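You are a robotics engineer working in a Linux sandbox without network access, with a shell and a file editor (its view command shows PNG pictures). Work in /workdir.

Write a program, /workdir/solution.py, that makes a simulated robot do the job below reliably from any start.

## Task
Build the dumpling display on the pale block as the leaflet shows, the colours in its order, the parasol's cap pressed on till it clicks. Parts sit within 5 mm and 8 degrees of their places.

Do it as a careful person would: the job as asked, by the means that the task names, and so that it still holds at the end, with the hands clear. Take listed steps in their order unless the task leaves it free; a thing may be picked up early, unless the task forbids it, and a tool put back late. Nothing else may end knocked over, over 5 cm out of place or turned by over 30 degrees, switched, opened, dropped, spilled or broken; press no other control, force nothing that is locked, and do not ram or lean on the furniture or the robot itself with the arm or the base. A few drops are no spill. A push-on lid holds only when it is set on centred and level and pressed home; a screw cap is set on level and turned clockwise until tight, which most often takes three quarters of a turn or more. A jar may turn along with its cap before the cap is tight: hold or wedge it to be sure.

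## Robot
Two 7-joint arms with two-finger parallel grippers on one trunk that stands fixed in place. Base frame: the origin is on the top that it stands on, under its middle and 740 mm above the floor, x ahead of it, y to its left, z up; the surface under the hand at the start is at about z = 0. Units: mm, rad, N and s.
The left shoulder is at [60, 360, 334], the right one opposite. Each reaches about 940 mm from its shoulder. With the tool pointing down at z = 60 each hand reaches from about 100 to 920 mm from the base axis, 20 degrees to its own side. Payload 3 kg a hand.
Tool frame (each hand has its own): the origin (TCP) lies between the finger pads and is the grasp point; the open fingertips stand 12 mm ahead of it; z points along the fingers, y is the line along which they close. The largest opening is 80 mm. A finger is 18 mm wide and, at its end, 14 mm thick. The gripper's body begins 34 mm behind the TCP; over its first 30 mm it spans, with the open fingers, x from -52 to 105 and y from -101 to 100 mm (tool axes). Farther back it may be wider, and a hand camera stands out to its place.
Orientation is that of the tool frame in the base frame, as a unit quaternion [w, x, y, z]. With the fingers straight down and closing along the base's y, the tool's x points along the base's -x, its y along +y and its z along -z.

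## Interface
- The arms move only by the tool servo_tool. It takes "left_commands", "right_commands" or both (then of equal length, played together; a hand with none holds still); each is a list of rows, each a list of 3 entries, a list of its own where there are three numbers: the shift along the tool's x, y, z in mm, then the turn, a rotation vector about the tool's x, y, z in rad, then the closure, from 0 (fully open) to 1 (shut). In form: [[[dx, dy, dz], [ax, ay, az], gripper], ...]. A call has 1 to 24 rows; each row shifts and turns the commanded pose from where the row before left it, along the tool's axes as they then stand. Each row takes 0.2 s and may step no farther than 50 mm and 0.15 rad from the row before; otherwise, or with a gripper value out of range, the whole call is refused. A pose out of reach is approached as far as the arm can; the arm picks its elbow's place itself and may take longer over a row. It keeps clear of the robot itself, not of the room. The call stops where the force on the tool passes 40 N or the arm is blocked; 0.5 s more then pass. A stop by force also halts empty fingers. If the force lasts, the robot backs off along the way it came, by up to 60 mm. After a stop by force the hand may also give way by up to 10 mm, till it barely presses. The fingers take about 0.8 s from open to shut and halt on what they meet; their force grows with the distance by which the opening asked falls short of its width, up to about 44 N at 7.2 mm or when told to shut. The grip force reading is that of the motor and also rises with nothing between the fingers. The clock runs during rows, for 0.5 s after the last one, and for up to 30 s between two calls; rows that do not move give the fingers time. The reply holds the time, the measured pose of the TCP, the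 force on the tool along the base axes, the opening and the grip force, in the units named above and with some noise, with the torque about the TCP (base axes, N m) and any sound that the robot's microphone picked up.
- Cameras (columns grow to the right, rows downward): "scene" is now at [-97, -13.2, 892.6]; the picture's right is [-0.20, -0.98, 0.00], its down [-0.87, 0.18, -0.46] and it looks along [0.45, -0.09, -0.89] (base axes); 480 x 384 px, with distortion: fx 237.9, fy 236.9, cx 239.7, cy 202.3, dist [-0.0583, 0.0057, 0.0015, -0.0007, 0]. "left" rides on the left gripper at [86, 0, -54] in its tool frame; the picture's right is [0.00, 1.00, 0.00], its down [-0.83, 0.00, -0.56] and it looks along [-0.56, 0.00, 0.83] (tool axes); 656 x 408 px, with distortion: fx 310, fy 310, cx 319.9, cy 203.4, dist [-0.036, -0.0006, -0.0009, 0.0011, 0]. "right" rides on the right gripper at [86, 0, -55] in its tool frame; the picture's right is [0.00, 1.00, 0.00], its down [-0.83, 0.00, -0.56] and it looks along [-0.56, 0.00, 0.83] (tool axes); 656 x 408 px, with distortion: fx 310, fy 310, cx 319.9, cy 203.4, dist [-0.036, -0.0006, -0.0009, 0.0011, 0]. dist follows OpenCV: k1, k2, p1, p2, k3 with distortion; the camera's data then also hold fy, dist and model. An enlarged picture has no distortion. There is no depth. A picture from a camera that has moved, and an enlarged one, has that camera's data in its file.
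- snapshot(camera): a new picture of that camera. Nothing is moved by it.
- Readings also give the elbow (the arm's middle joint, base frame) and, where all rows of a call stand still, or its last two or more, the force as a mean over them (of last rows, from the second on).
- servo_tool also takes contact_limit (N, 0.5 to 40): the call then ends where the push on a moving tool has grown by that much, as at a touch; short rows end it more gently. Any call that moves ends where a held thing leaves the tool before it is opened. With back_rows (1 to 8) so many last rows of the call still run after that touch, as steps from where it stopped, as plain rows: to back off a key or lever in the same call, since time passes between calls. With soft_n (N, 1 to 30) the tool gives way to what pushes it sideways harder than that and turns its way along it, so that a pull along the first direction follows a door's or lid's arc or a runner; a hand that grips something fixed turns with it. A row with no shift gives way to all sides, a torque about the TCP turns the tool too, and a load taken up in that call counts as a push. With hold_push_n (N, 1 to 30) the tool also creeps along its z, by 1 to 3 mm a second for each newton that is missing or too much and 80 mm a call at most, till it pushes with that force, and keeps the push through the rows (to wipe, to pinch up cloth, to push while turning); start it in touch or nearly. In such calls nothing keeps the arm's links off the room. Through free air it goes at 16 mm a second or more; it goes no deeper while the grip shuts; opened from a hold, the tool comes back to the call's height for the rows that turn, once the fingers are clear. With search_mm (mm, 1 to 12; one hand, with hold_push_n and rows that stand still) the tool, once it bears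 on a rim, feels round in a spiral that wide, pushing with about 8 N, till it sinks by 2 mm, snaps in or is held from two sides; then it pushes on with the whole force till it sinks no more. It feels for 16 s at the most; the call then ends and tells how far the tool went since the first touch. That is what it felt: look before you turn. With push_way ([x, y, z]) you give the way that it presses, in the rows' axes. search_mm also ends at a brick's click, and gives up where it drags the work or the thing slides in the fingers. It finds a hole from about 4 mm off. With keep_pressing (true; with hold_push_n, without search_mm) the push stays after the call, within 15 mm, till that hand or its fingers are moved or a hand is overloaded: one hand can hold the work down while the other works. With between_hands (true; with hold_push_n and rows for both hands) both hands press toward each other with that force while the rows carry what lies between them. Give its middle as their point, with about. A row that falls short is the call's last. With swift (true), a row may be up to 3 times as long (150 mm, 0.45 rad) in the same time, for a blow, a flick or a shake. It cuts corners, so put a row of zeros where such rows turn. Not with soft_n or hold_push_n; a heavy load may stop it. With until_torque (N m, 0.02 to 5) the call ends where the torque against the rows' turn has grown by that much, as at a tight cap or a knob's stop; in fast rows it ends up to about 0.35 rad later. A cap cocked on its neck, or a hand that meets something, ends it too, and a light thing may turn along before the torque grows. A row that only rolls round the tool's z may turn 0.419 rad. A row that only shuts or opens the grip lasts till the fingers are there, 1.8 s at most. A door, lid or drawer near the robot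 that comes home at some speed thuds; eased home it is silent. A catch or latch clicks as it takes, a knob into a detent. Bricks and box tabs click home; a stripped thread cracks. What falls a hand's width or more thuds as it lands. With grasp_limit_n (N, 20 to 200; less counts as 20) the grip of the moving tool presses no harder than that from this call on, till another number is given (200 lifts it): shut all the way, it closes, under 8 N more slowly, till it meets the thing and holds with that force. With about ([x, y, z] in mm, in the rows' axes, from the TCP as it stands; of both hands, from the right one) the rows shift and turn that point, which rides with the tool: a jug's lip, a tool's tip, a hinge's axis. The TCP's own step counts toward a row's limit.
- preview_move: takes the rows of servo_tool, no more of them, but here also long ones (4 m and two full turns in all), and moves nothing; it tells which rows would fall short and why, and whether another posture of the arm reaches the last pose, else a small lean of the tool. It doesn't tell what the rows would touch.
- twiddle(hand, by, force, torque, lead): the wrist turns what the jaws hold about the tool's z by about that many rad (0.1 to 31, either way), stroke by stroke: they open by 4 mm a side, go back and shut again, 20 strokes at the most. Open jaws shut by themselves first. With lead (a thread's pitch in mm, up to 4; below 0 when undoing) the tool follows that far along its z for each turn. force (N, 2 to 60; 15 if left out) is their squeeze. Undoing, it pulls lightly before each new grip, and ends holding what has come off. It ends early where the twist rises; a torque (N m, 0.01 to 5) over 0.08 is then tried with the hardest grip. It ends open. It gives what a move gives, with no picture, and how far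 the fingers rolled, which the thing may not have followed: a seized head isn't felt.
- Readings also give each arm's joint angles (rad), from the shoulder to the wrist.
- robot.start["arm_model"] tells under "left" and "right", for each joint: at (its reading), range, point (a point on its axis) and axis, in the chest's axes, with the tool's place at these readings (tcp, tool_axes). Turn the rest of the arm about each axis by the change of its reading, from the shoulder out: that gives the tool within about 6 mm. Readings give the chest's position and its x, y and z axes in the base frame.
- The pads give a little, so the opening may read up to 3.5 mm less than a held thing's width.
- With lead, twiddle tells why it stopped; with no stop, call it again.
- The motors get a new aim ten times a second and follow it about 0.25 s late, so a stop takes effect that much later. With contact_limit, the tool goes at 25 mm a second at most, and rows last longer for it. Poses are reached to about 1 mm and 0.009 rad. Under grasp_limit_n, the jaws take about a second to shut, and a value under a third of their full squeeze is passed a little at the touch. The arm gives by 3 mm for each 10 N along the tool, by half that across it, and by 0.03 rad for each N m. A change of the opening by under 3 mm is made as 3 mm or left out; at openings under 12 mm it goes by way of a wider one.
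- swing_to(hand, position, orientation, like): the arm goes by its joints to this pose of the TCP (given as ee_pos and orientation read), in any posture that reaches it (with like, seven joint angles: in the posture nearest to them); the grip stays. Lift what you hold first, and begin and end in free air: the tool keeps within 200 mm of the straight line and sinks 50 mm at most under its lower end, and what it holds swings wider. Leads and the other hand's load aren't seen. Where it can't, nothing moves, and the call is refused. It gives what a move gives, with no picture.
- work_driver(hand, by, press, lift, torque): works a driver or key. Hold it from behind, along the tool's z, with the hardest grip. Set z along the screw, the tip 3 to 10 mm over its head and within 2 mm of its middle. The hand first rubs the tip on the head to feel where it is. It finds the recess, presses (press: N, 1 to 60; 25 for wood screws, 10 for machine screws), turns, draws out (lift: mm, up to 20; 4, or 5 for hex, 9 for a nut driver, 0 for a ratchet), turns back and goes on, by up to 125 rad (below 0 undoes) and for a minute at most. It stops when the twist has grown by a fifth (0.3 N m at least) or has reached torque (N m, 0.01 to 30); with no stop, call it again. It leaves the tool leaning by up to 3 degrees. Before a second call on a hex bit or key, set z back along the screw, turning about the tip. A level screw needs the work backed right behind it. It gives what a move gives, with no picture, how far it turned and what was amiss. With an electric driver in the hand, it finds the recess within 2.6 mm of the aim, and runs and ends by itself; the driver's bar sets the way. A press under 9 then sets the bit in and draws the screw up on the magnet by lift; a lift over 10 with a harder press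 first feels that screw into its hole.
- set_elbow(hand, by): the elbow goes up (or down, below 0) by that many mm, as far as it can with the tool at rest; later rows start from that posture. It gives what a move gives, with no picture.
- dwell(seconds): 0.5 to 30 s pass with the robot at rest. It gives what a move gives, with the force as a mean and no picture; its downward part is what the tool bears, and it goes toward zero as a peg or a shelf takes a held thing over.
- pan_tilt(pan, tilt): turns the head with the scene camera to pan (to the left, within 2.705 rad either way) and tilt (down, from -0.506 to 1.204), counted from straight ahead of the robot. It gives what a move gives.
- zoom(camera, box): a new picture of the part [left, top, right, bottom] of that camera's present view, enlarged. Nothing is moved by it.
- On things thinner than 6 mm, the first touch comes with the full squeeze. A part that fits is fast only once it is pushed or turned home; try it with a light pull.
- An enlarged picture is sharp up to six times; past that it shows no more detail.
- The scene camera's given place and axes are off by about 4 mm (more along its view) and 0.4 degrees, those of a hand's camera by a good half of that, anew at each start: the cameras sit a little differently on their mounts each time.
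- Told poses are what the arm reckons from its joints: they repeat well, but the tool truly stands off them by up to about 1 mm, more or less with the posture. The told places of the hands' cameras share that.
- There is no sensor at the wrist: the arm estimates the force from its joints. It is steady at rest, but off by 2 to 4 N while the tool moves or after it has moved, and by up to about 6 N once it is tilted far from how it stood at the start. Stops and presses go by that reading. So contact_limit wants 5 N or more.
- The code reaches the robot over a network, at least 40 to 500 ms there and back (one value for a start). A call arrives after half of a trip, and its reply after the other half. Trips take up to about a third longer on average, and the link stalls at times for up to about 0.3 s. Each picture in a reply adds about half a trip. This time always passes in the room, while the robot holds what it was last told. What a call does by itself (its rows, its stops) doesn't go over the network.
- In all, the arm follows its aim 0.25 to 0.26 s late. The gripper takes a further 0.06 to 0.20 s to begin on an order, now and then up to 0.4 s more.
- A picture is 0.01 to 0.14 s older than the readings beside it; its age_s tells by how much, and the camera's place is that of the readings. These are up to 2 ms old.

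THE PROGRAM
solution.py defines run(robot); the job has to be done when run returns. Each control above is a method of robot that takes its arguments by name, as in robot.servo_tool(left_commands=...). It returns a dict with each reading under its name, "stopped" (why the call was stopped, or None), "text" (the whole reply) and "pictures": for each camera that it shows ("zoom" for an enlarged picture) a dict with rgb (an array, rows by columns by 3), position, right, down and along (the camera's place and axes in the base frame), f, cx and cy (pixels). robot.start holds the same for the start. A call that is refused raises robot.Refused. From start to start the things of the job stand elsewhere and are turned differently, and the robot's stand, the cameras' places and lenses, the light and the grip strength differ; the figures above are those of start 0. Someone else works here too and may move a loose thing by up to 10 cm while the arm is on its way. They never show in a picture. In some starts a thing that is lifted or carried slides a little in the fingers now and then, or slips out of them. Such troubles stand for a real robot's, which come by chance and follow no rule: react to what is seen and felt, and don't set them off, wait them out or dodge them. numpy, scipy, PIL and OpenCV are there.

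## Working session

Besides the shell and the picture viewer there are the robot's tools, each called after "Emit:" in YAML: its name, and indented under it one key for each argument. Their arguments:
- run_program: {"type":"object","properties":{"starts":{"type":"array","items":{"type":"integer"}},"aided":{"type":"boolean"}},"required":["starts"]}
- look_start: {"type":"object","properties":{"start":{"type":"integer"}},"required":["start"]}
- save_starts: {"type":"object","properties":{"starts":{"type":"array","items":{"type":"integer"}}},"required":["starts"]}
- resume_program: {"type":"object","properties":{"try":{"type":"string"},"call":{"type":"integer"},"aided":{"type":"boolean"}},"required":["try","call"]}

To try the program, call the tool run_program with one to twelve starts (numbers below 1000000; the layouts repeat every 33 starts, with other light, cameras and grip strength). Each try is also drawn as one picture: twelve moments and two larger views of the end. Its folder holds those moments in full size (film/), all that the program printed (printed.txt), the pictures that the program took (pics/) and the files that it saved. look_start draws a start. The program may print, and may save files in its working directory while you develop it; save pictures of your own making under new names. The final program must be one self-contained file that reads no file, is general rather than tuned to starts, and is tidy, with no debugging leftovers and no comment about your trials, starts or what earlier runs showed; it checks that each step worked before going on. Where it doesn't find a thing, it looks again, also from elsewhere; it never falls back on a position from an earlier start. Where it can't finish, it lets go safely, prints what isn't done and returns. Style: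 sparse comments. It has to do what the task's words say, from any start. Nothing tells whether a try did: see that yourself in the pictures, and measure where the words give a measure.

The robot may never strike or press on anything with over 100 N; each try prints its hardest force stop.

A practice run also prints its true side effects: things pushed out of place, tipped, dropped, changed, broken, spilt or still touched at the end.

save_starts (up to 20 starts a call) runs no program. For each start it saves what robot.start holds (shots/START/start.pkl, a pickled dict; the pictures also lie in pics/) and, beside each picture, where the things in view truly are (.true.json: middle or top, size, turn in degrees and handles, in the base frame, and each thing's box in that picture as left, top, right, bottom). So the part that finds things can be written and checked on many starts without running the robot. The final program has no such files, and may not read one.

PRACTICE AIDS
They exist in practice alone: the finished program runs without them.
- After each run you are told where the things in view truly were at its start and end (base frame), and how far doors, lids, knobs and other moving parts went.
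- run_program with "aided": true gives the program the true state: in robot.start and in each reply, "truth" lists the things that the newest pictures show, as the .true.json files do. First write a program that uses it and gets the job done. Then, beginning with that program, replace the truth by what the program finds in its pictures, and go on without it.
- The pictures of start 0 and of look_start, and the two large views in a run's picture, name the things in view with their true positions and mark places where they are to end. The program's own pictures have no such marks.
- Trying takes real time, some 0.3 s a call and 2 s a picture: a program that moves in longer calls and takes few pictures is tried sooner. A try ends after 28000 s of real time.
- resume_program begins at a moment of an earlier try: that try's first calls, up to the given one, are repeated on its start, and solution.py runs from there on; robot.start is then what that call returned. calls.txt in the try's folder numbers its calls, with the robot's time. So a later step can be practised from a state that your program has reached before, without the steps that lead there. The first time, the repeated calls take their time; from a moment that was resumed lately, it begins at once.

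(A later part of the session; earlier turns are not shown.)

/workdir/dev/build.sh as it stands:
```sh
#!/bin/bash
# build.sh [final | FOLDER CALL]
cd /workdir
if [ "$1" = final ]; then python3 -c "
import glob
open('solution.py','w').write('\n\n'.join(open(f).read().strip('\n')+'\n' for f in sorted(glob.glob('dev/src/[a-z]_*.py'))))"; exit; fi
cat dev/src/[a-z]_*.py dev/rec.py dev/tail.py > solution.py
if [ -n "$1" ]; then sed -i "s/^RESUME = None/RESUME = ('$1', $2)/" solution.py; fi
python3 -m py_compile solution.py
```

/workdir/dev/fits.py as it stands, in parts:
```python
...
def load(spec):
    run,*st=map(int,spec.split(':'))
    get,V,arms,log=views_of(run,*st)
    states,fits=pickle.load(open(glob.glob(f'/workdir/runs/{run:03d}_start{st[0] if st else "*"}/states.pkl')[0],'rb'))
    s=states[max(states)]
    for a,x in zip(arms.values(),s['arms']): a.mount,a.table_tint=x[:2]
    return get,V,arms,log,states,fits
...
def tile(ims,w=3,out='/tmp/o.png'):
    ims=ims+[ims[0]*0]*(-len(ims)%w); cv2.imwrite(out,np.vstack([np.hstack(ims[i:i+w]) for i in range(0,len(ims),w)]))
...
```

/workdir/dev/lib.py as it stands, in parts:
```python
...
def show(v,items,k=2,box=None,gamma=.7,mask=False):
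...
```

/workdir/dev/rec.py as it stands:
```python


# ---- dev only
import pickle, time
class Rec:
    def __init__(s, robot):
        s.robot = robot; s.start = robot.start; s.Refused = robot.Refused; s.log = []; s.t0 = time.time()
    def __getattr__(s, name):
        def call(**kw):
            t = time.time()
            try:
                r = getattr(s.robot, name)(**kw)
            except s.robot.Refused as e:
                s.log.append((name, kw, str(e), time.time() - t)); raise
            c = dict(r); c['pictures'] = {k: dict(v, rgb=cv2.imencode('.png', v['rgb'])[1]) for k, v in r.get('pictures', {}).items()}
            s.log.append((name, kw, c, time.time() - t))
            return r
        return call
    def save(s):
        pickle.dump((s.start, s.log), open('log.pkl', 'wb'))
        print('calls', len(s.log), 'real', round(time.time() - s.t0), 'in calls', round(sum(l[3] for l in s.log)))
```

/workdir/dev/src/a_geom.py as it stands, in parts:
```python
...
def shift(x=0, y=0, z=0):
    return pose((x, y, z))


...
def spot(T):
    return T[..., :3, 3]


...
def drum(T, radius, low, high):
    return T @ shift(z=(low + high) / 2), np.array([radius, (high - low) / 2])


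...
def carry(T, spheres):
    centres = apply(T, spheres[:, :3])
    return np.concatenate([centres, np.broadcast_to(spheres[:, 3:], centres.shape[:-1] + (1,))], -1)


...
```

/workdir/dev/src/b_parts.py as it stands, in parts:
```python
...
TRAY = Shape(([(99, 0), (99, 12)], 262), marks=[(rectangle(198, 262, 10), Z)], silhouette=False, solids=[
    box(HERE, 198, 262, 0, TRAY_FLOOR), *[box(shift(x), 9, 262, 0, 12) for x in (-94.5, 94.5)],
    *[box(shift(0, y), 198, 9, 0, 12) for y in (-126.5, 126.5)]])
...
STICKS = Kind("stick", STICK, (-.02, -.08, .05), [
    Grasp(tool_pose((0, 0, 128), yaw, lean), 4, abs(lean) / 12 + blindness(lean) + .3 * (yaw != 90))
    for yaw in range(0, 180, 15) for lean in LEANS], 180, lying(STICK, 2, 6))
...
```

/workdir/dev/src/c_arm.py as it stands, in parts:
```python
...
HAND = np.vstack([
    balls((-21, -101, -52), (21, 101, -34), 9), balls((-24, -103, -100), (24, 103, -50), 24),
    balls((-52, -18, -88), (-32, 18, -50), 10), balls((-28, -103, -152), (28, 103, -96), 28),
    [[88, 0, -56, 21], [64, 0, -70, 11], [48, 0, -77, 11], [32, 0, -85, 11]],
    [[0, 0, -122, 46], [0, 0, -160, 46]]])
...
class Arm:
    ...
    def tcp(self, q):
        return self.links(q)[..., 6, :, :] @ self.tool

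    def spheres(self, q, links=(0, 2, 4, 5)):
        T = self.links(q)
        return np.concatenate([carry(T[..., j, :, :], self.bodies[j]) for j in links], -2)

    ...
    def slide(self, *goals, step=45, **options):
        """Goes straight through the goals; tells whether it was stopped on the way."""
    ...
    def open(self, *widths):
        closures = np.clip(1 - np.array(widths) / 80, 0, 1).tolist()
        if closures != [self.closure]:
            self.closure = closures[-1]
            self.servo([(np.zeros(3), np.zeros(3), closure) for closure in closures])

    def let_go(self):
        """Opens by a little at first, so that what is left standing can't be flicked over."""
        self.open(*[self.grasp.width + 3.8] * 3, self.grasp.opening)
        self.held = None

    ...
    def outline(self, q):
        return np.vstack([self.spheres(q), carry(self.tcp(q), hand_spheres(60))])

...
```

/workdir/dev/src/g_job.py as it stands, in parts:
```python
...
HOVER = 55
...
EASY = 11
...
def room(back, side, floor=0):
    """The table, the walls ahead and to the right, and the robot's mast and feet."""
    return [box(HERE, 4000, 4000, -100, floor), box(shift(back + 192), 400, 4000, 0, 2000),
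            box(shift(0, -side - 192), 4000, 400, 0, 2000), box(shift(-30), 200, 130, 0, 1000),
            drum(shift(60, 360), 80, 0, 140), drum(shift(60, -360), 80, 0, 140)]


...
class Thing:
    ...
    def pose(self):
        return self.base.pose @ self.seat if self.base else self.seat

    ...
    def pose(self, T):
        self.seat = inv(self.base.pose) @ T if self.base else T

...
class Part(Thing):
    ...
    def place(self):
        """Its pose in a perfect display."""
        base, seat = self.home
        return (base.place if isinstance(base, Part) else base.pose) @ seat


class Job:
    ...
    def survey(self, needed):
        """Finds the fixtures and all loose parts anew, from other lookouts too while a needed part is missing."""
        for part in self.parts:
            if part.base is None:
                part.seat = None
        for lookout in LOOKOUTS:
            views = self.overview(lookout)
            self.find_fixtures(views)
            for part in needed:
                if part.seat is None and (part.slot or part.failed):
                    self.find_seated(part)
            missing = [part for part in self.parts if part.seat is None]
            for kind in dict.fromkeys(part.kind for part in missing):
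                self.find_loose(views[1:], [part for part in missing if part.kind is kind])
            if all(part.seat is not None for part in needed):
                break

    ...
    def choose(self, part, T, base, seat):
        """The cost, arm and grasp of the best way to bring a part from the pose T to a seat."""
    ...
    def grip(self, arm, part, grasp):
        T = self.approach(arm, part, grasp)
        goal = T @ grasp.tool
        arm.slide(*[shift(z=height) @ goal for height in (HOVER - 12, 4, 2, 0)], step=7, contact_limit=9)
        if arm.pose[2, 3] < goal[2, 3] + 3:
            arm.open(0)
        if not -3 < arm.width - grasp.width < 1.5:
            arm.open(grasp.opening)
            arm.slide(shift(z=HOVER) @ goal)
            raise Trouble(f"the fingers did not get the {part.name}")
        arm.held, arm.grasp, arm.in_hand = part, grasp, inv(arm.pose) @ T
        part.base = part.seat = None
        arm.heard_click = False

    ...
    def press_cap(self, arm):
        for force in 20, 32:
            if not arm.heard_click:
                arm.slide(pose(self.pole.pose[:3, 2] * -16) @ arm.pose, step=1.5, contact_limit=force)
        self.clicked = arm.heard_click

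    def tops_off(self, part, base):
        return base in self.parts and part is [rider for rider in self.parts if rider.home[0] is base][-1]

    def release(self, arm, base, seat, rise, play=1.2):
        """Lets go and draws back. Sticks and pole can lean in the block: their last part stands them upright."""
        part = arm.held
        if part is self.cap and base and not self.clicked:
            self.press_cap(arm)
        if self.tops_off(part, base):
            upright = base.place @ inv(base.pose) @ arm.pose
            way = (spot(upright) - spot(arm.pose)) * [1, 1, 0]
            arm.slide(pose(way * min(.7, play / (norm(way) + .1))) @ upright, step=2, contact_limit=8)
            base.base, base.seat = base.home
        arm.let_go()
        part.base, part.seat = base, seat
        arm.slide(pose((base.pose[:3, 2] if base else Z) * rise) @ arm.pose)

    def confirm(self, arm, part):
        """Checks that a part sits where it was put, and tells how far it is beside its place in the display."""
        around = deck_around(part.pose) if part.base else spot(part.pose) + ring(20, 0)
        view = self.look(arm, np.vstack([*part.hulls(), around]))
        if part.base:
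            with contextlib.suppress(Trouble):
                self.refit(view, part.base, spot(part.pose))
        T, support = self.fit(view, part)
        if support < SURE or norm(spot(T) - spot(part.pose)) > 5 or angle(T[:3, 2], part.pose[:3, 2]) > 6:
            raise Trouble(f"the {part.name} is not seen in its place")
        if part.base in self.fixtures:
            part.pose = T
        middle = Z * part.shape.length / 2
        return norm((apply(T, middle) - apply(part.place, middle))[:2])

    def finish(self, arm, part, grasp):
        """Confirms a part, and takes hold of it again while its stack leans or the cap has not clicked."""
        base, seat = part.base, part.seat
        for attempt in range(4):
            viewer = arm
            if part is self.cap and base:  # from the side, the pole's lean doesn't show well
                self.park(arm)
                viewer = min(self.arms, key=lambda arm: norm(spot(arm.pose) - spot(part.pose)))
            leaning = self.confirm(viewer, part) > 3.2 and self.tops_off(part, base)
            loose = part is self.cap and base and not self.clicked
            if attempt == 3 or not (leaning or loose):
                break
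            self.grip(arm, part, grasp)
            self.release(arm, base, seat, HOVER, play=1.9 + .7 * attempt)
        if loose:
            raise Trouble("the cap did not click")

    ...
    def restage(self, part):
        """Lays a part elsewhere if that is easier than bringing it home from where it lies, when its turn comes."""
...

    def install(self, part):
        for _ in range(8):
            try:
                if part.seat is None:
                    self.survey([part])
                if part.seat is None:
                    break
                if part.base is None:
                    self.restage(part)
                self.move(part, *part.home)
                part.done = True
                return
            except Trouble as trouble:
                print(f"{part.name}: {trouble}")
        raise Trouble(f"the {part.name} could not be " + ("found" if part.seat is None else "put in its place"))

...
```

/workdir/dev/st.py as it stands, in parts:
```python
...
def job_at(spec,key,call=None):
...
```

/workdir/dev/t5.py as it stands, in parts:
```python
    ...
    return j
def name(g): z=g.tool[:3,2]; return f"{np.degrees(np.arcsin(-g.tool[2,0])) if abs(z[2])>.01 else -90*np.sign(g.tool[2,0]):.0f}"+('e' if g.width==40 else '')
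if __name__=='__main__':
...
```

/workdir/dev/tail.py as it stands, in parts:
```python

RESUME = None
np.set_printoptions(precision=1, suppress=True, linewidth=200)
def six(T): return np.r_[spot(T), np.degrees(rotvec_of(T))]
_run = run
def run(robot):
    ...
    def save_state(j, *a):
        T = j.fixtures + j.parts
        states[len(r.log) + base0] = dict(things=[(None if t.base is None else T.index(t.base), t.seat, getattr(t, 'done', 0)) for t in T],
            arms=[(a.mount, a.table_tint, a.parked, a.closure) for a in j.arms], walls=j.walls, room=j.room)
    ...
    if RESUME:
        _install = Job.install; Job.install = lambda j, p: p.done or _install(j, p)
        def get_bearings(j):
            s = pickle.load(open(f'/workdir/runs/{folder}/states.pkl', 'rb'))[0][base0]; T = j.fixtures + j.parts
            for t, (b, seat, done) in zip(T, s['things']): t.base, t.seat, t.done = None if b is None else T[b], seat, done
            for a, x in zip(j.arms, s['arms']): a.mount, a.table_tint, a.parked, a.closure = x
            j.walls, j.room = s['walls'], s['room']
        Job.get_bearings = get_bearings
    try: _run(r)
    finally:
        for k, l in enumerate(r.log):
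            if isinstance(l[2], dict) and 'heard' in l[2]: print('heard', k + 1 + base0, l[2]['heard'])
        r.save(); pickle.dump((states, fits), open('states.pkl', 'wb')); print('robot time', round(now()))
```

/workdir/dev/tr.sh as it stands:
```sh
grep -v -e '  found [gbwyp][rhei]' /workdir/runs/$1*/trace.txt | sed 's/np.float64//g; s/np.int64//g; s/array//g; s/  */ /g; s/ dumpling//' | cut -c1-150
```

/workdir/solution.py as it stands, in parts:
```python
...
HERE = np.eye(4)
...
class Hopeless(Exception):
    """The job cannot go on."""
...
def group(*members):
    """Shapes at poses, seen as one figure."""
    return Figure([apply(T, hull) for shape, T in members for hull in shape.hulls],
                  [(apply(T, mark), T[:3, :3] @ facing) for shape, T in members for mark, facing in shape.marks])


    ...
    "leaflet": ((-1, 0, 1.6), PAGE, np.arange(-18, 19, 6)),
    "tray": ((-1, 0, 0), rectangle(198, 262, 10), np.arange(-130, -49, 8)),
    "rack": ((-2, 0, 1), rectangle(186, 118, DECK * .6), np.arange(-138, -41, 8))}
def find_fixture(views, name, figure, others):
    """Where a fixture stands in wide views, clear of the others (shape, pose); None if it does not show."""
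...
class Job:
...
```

View /tmp/o.png

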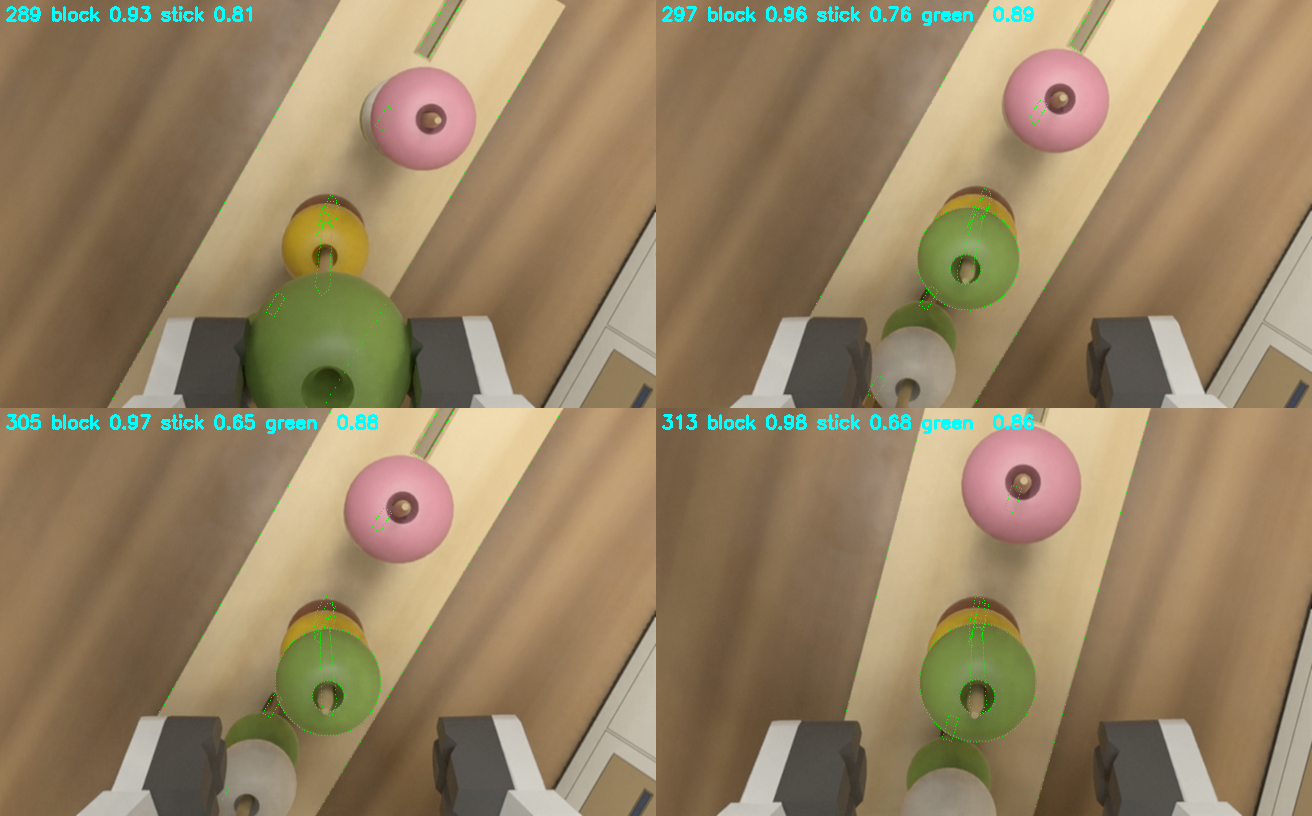

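```bash
cd /workdir; cat > /tmp/d3.py <<'EOF'
import sys; sys.path.insert(0,'/workdir')
from dev.st import *
s,log=pickle.load(open('runs/023_start44/log.pkl','rb'))[:2]
j=job_at('23:44',151,152); L_,R_=j.arms; o=L_.outline(L_.q)
for c,(n,k,r,t) in enumerate(log,1):
    if c<152: continue
    if n=='swing_to' and k['hand']=='right': q=np.array(k['like'])
    elif n=='servo_tool' and 'contact_limit' in k: q=np.array(r['right_joint angles'])
    else: continue
    if spot(R_.tcp(q))[1]<250: continue
    mv=np.vstack([R_.spheres(q),carry(R_.tcp(q),HAND)]); d=cdist(mv[:,:3],o[:,:3])-mv[:,3:]-o[:,3]; i,kk=np.unravel_index(d.argmin(),d.shape)
    ax=np.hypot(mv[:,0]-60,mv[:,1]-360)-mv[:,3]
    print(c,n,'REF' if isinstance(r,str) else 'ok',spot(R_.tcp(q)).round(),d.min().round(),mv[i].round(),o[kk].round(),'axis',ax.min().round(),mv[ax.argmin()].round())
EOF
python3 - < /tmp/d3.py
```

```text
156 swing_to ok [195. 312.  79.] 30.0 [171. 354. 171.  21.] [ 60. 360. 174.  60.] axis 90.0 [171. 354. 171.  21.]
158 servo_tool ok [196. 311.  62.] 32.0 [171. 353. 155.  21.] [ 60. 360. 174.  60.] axis 90.0 [171. 353. 155.  21.]
187 swing_to ok [216. 266. 268.] 13.0 [237. 249. 507.  48.] [286. 353. 529.  56.] axis 137.0 [190. 291. 333.  10.]
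188 swing_to REF [194. 314.  80.] 45.0 [135. 258. 151.  24.] [ 60. 360. 174.  60.] axis 98.0 [114. 268. 124.   9.]
189 swing_to REF [195. 314.  80.] 49.0 [171. 326. 149.  10.] [ 60. 360. 174.  60.] axis 106.0 [171. 326. 149.  10.]
191 swing_to ok [195. 312.  79.] 30.0 [171. 354. 171.  21.] [ 60. 360. 174.  60.] axis 90.0 [171. 354. 171.  21.]
193 servo_tool ok [196. 312.  63.] 32.0 [172. 354. 156.  21.] [ 60. 360. 174.  60.] axis 91.0 [172. 354. 156.  21.]
220 swing_to ok [213. 289. 125.] 51.0 [271. 340. 248.  28.] [323. 375. 300.   3.] axis 128.0 [183. 297. 192.  10.]
221 swing_to REF [195. 314.  80.] 49.0 [169. 320. 149.  10.] [ 60. 360. 174.  60.] axis 106.0 [169. 320. 149.  10.]
222 swing_to ok [195. 315.  80.] 46.0 [255. 299. 312.  48.] [273. 390. 355.   9.] axis 107.0 [173. 329. 149.  10.]
224 servo_tool ok [194. 315.  72.] 49.0 [254. 299. 304.  48.] [273. 390. 355.   9.] axis 106.0 [172. 329. 140.  10.]
252 swing_to REF [194. 315.  76.] 47.0 [254. 299. 308.  48.] [273. 390. 355.   9.] axis 106.0 [172. 329. 145.  10.]
254 swing_to REF [194. 315.  76.] 47.0 [254. 299. 308.  48.] [273. 390. 355.   9.] axis 106.0 [172. 329. 145.  10.]
255 swing_to REF [194. 315.  76.] 49.0 [168. 321. 145.  10.] [ 60. 360. 174.  60.] axis 105.0 [168. 321. 145.  10.]
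256 swing_to REF [194. 316.  76.] 20.0 [254. 332. 308.  48.] [273. 390. 355.   9.] axis 106.0 [168. 317. 145.  10.]
257 swing_to REF [194. 316.  76.] 33.0 [256. 316. 308.  48.] [273. 390. 355.   9.] axis 105.0 [169. 324. 145.  10.]
258 swing_to REF [194. 315.  76.] 45.0 [135. 259. 148.  24.] [ 60. 360. 174.  60.] axis 97.0 [114. 269. 121.   9.]
259 swing_to ok [195. 317.  76.] -22.0 [299. 377. 284.  48.] [324. 381. 304.   7.] axis 94.0 [153. 292. 168.  21.]
261 servo_tool ok [193. 316.  62.] -11.0 [297. 377. 270.  48.] [324. 381. 304.   7.] axis 93.0 [152. 292. 154.  21.]
288 swing_to ok [216. 267. 268.] -2.0 [243. 263. 507.  48.] [286. 353. 529.  56.] axis 136.0 [188. 290. 332.  10.]
289 swing_to REF [195. 314.  80.] 49.0 [169. 320. 149.  10.] [ 60. 360. 174.  60.] axis 106.0 [169. 320. 149.  10.]
290 swing_to ok [195. 315.  80.] 46.0 [255. 299. 312.  48.] [273. 390. 355.   9.] axis 107.0 [173. 329. 149.  10.]
292 servo_tool ok [195. 315.  72.] 50.0 [254. 299. 304.  48.] [273. 390. 355.   9.] axis 106.0 [172. 329. 141.  10.]
320 swing_to ok [195. 312.  79.] 30.0 [171. 354. 171.  21.] [ 60. 360. 174.  60.] axis 90.0 [171. 354. 171.  21.]
322 servo_tool ok [195. 312.  62.] 32.0 [171. 354. 154.  21.] [ 60. 360. 174.  60.] axis 90.0 [171. 354. 154.  21.]
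```

```bash
cd /workdir; python3 - <<'EOF'
from dev.ed import *
rep(G,'drum(shift(60, 360), 80, 0, 140), drum(shift(60, -360), 80, 0, 140)]','drum(shift(60, 360), 106, 0, 135), drum(shift(60, -360), 106, 0, 135)]')
sub(G,'''        arm.slide(*[shift(z=height) @ goal for height in (HOVER - 12''','''        arm.held, arm.grasp''','''        touched = arm.slide(*[shift(z=height) @ goal for height in (HOVER - 12, 4, 2, 0)], step=7, contact_limit=9)
        short = arm.pose[2, 3] > goal[2, 3] + 3
        if not short:
            arm.open(0)
        if not -3 < arm.width - grasp.width < 1.5:
            arm.open(grasp.opening)
            arm.slide(shift(z=HOVER) @ goal)
            raise (Awkward if short and not touched else Trouble)(f"the fingers did not get the {part.name}")
''')
sub(G,'''    def release(self''','''    def confirm(''','''    def straighten(self, arm, base):
        """Sticks and pole can lean in the block; the last part on them serves to stand them up.

        A loaded stick doesn't balance, so it is rocked over to rest just past upright on a wall of its slot.
        """
        home = spot(arm.held.place)
        across = base.place[:3, 1] * np.sign((spot(arm.pose @ arm.in_hand) - home) @ base.place[:3, 1])
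        upright = base.place @ inv(base.pose) @ arm.pose
        for offset in (3.5, -1.8) if base.kind is STICKS else (0,):
            miss = (home + across * offset - spot(upright @ arm.in_hand)) * [1, 1, 0]
            arm.slide(pose(miss) @ upright, step=2, contact_limit=8)
        base.base, base.seat = base.home

    def release(self, arm, base, seat, rise):
        part = arm.held
        if part is self.cap and base and not self.clicked:
            self.press_cap(arm)
        if self.tops_off(part, base):
            self.straighten(arm, base)
        arm.let_go()
        part.base, part.seat = base, seat
        arm.slide(pose((base.pose[:3, 2] if base else Z) * rise) @ arm.pose)

''')
rep(G,'self.release(arm, base, seat, HOVER, play=1.9 + .7 * attempt)','self.release(arm, base, seat, HOVER)')
rep(G,'self.confirm(viewer, part) > 3.2','self.confirm(viewer, part) > 3.4')
rep(G,'''    def install(self, part):''','''    def swap_for_easier(self, part):
        """Of loose parts that are alike, one that is hard to get at waits till its neighbours are gone."""
        twins = [twin for twin in self.parts if twin.kind is part.kind and twin.base is None and twin.seat is not None]
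        if len(twins) > 1 and self.choose(part, part.pose, *part.home)[0] > EASY:
            twin = min(twins, key=lambda twin: self.choose(twin, twin.pose, *part.home)[0])
            part.seat, part.failed, twin.seat, twin.failed = twin.seat, twin.failed, part.seat, part.failed

    def install(self, part):''')
rep(G,'''                if part.base is None:
                    self.restage(part)
''','''                if part.base is None:
                    self.swap_for_easier(part)
                    self.restage(part)
''')
EOF
dev/build.sh; cat > /tmp/d3.py <<'EOF'
import sys; sys.path.insert(0,'/workdir')
from dev.st import *
def name(g): z=g.tool[:3,2]; return f"{np.degrees(np.arcsin(-g.tool[2,0])) if abs(z[2])>.01 else -90*np.sign(g.tool[2,0]):.0f}"+('e' if g.width==40 else '')
j=job_at('23:44',151,151); j.room=room(*j.walls)
for p in j.parts[4:]:
    t=time.time()
    if p.base is None: j.swap_for_easier(p)
    c,a,g=j.choose(p,p.pose,*p.home); print(p.name,spot(p.pose).round(),a and a.side,g and name(g),round(c,1),round(time.time()-t))
    p.base,p.seat=p.home
EOF
python3 - < /tmp/d3.py; dev/tr.sh 023_start44 | sed -n '1,/INSTALL 4 /p' | grep -e INSTALL -e take -e '!!' -e STOP -e refused -e beside | cut -c1-120
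```

```text
green dumpling [249. 249.   4.] left -30 7.5 13
brown dumpling [312. 244.   4.] left 15 5.6 2
green dumpling [321. 368.  -0.] right -15 7.8 3
brown dumpling [189. 253.   4.] left -45 8.3 1
white dumpling [378. 301.   4.] left 15 6.0 1
yellow dumpling [259. 372.  -0.] left -45 10.2 2
white dumpling [316. 306.   4.] left -30 6.7 1
yellow dumpling [383. 363.  -0.] left 15 3.8 0
pink dumpling [374. 239.   4.] left 15 3.4 3
green dumpling [255. 310.   4.] right 15 7.7 2
pink dumpling [197. 377.  -0.] left -60 19.9 1
green dumpling [193. 315.   4.] right 30 16.4 1
sign [ 288. -289.   18.] right 45 13.6 1
pole [ 299. -381.   10.] right -30 4.4 0
canopy [ 333. -544.    0.] right -30 4.1 0
cap [475. 469.   8.] left 45 4.1 0
51 52s INSTALL 0 stick
51 52s take stick left [ 0. 0. 128. -119.3 119.3 15.7] at [ 221.7 -277.9 10. ]
68 135s slide 8 STOP off [0. 0.3 2.7] F [-0.4, -0.2, 2.8] w 3.5 
71 138s beside 2.4 base [0. 0.]
71 138s INSTALL 1 stick
71 138s take stick left [ 0. 0. 128. -119.3 119.3 15.7] at [ 228.9 -321.2 10. ]
85 171s slide 8 STOP off [-0. -0.5 21.8] F [-0.7, 0.9, 1.6] w 3.5 
92 181s slide 8 STOP off [-0. 0.1 2. ] F [-0.5, -0.9, 1.9] w 3.5 
95 184s beside 0.2 base [0. 0.]
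95 184s INSTALL 2 stick
95 184s take stick left [ 0. 0. 128. -119.3 119.3 15.7] at [ 233.8 -365.6 9.8]
114 233s beside 1.6 base [0. 0.]
114 233s INSTALL 3 stick
114 233s take stick left [ 0. 0. 128. -159.8 66.2 21. ] at [ 238.9 -410.8 9.8]
131 263s beside 0.5 base [0. 0.]
131 263s take cap left [-6. 0. 14. 0. 90. 0.] at [ 378.7 -318.6 8. ]
148 327s slide 8 STOP off [-0. -0.1 3.7] F [-0.6, 1.1, 3.0] w 15.2 
151 331s beside 698.7 base None
151 331s INSTALL 4 green
```

```bash
cd /workdir; dev/tr.sh 023_start44 | grep fixtures | cut -c1-170; python3 - <<'EOF'
import sys; sys.path.insert(0,'/workdir')
from dev.st import *
get,V,arms,log,states,fits=load('23:44')
j=job_at('23:44',151,151)
cs=[c for c in V if log[c-1][0]=='snapshot']; print(cs)
ims=[]
for c in (cs[1],cs[-2]):
    v=get(c); ims.append(show(v,[(TRAY,j.tray.pose)],k=1))
tile(ims,2)
EOF
```

```text
11 12s fixtures block [205.9 -47.1 -89.9] leaflet [475.6 -45.7 0.1] tray [285.3 304. -94.4] rack [ 257.6 -340.2 -83.1] ((595.5769833075608), (644))
36 52s fixtures block [209.2 -45. -90. ] leaflet [477.8 -44.7 0. ] tray [280.1 246. -93.9] rack [ 259.3 -338.8 -83.1] ((595.5769833075608), (644))
166 378s fixtures block [209.3 -44.6 -90. ] leaflet [477.8 -44.9 0. ] tray [278.9 239. -94.8] rack [ 259.1 -338.8 -83.5] ((595.5769833075608), (644))
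200 462s fixtures block [209.3 -44.6 -90. ] leaflet [478.2 -45. 0. ] tray [289.3 306.7 -98.3] rack [ 259. -338.8 -83.6] ((595.5769833075608), (644))
231 530s fixtures block [209.3 -44.6 -90. ] leaflet [478. -44.8 -0. ] tray [170.4 316.2 -94.3] rack [ 259.4 -338.5 -83.4] ((595.5769833075608), (644))
268 619s fixtures block [209.3 -44.6 -90. ] leaflet [477.9 -44.8 0. ] tray [289.4 306.5 -98.3] rack [ 259. -338.8 -83.6] ((595.5769833075608), (644))
299 679s fixtures block [209.3 -44.6 -90. ] leaflet [478.3 -44.8 -0. ] tray [279.5 237.4 -94.4] rack [ 259.3 -338.8 -83.5] ((595.5769833075608), (644)
[9, 10, 11, 15, 17, 19, 25, 27, 29, 34, 35, 36, 164, 165, 166, 198, 199, 200, 229, 230, 231, 266, 267, 268, 297, 298, 299]
```

View /tmp/o.png

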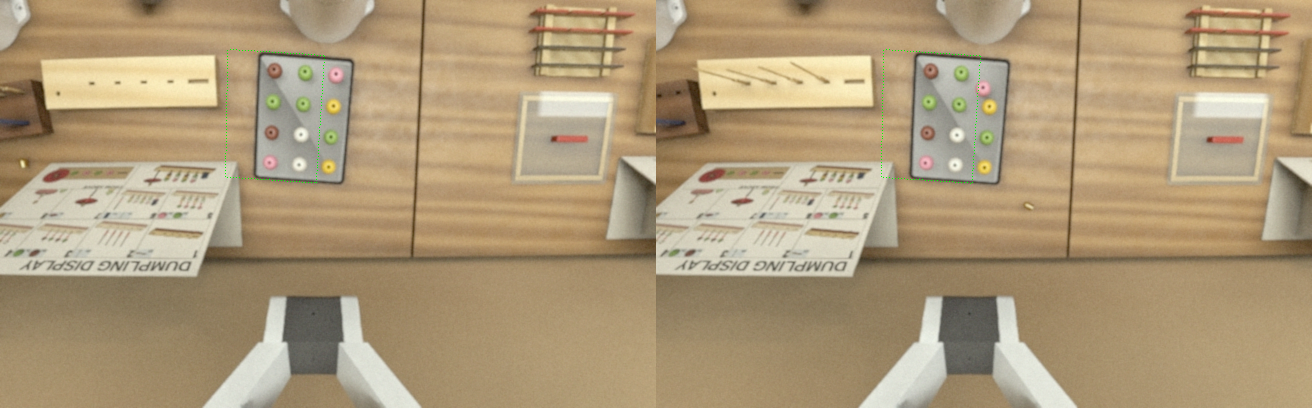

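```bash
cd /workdir; cat dev/t4.py | head -40; ls shots | tr '\n' ' '; python3 -c "
import json,glob
f=sorted(glob.glob('shots/11/pics/*.true.json')); print(f); print(str(json.load(open(f[0])))[:600])"
```

```text
import sys; sys.path.insert(0,'/workdir')
from dev.lib import *
import dev.lib as lib
RK={0:(405,-361,372,-492,-104),1:(372,-170,374,-305,-89),2:(425,-355,420,-490,-92),4:(406,-268,408,-403,-89),5:(288,-326,290,-461,-89),8:(407,-362,399,-496,-93),10:(344,-340,350,-475,-87),11:(221,-278,236,-412,-84),14:(334,-322,325,-457,-94),17:(255,-203,261,-338,-88),20:(440,-265,380,-386,-117),26:(400,-228,391,-362,-94),28:(339,-304,416,-415,-55),30:(388,-193,342,-320,-110)}
def truth(st,log):
    th=[t for n,k,r,_ in log if n=='snapshot' and k['camera']=='scene' for t in r['truth']]
    for f in glob.glob(f'shots/{st}/pics/*.true.json'): th+=[t for t in json.load(open(f))['things'] if 'stick' not in t['name'] and 'dump' not in t['name']]
    S=[t for t in th if 'stick' in t['name']]; B=[t for t in th if 'dump' in t['name']]
    x0,y0,x1,y1,yaw=RK[st]; rack=pose(((x0+x1)/2,(y0+y1)/2,0))@spin(Z,yaw)@shift(0,32)
    tray=pose(np.mean([t['centre'] for t in B],0)*[1,1,0]+(0 if len(B)==12 else np.nan))@spin(Z,B[0]['yaw'])
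    out=dict(rack=rack,tray=tray)
    for t in th:
        if 'leaflet' in t['name']: out['leaflet']=pose(np.array(t['centre'])*[1,1,0])@spin(Z,t['yaw']+90)
    return out,th
if __name__=='__main__':
  F={}
  for run,st in [(14,0),(14,1),(14,2)]+[(15,s) for s in SURV]:
    get,V,arms,log=views_of(run,st); vs=[get(i) for i in (5,6,7)]
    t=time.time(); DEBUG.clear(); f=find_fixtures(vs); F[st]=f; tr,th=truth(st,log)
    print(st,round(time.time()-t,1),*[f"{n[:2]} {m:.1f} {np.round(s,1)}"+(f" err{six(inv(tr[n])@f[n])[[0,1,5]].round(0)}" if n in tr and n in f else '') for n,m,s in DEBUG],sep=' | ')
    for t in th:
        if t['name'] in('blue sign','parasol pole') and 0: print('    ',t['name'],apply(inv(tr['rack']),t['centre']))
  pickle.dump(F,open('/tmp/fix.pkl','wb'))
0 1 10 11 12 13 14 15 16 17 18 19 2 20 21 22 23 24 25 26 27 28 29 3 30 31 32 4 5 6 7 8 9 ['shots/11/pics/000_left.true.json', 'shots/11/pics/000_right.true.json', 'shots/11/pics/000_scene.true.json']
{'time_s': 0.0, 'things': [{'name': 'bamboo stick', 'centre': [221.0, -278.0, 85.0], 'size': [11.0, 4.0, 150.0], 'yaw': -84.0, 'tilt': 2, 'foot_top_z': [10.0, 160.0]}, {'name': 'bamboo stick', 'centre': [226.0, -322.0, 85.0], 'size': [11.0, 4.0, 150.0], 'yaw': -84.0, 'tilt': 2, 'foot_top_z': [10.0, 160.0]}, {'name': 'bamboo stick', 'centre': [231.0, -367.0, 85.0], 'size': [11.0, 4.0, 150.0], 'yaw': -84.0, 'tilt': 2, 'foot_top_z': [10.0, 160.0]}, {'name': 'bamboo stick', 'centre': [236.0, -412.0, 85.0], 'size': [11.0, 4.0, 150.0], 'yaw': -84.0, 'tilt': 2, 'foot_top_z': [10.0, 160.0]}, {'name': 
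```

```bash
cd /workdir; python3 - <<'EOF'
from dev.ed import *
rep(F,'"tray": ((-1, 0, 0),','"tray": ((-1.5, 0, 1.2),')
rep('dev/tail.py','''    try: _run(r)
''','''    if SURVEY:
        def halt(j):
            save_state(j); raise Hopeless('survey only')
        Job.look_ahead = halt
    try: _run(r)
''')
rep('dev/tail.py','RESUME = None\n','RESUME = None\nSURVEY = False\n')
rep('dev/build.sh','if [ -n "$1" ]; then','if [ "$1" = survey ]; then sed -i "s/^SURVEY = False/SURVEY = True/" solution.py; elif [ -n "$1" ]; then')
EOF
cat > /tmp/d3.py <<'EOF'
import sys; sys.path.insert(0,'/workdir')
from dev.st import *
for spec in ['23:44','23:7','23:9','21:6','20:5','19:11','16:4']:
    get,V,arms,log,states,fits=load(spec)
    cs=[c for c in V if log[c-1][0]=='snapshot' and log[c-1][1]['camera']=='scene']
    j=job_at(spec,min(states)); out=[]
    for c in cs:
        vs=[get(c+i) for i in range(3)]
        T=find_fixture(vs,'tray',group((TRAY,HERE)),[(t.shape,t.pose) for t in j.fixtures[:2]]); out.append(None if T is None else six(T)[[0,1,5]].round(0))
    print(spec,np.mean([spot(p.pose) for p in j.parts[4:16]],0).round(),*out)
EOF
python3 - < /tmp/d3.py; dev/build.sh survey
```

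```text
23:44 [286. 308.   3.] [285. 307. -94.] [286. 307. -94.] [286. 308. -94.] [286. 307. -94.] [286. 307. -94.] [286. 307. -94.] [286. 307. -94.]
23:7 [353. 398.   4.] [352. 397. -81.] [352. 397. -81.] [352. 397. -81.]
23:9 [424. 298.   4.] [425. 296. -85.] [425. 296. -85.]
21:6 [306. 302.   4.] [ 305.  301. -103.] [ 305.  301. -103.] [ 305.  301. -103.] [ 305.  301. -103.] [ 306.  301. -103.] [ 305.  301. -103.] [ 305.  301. -103.] [ 305.  301. -103.]
20:5 [299. 307.   4.] [299. 306. -91.] [299. 307. -91.] [298. 307. -91.] [298. 306. -91.] [298. 306. -91.] [298. 307. -91.] [298. 307. -91.] [298. 307. -91.]
19:11 [286. 310.   4.] [285. 309. -94.] [285. 309. -94.] [285. 309. -94.]
16:4 [327. 346.   4.] [327. 344. -67.] [326. 344. -67.] [327. 344. -67.] [327. 344. -67.] [327. 344. -67.] [326. 344. -67.] [327. 344. -67.] [327. 344. -67.] [327. 344. -67.] [327. 344. -67.] [327. 344. -67.] [327. 344. -67.] [327. 344. -67.] [327. 344. -67.] [326. 344. -67.] [327. 344. -67.] [327. 344. -67.] [327. 344. -67.] [326. 344. -67.] [327. 344. -67.] [327. 344. -67.]
```

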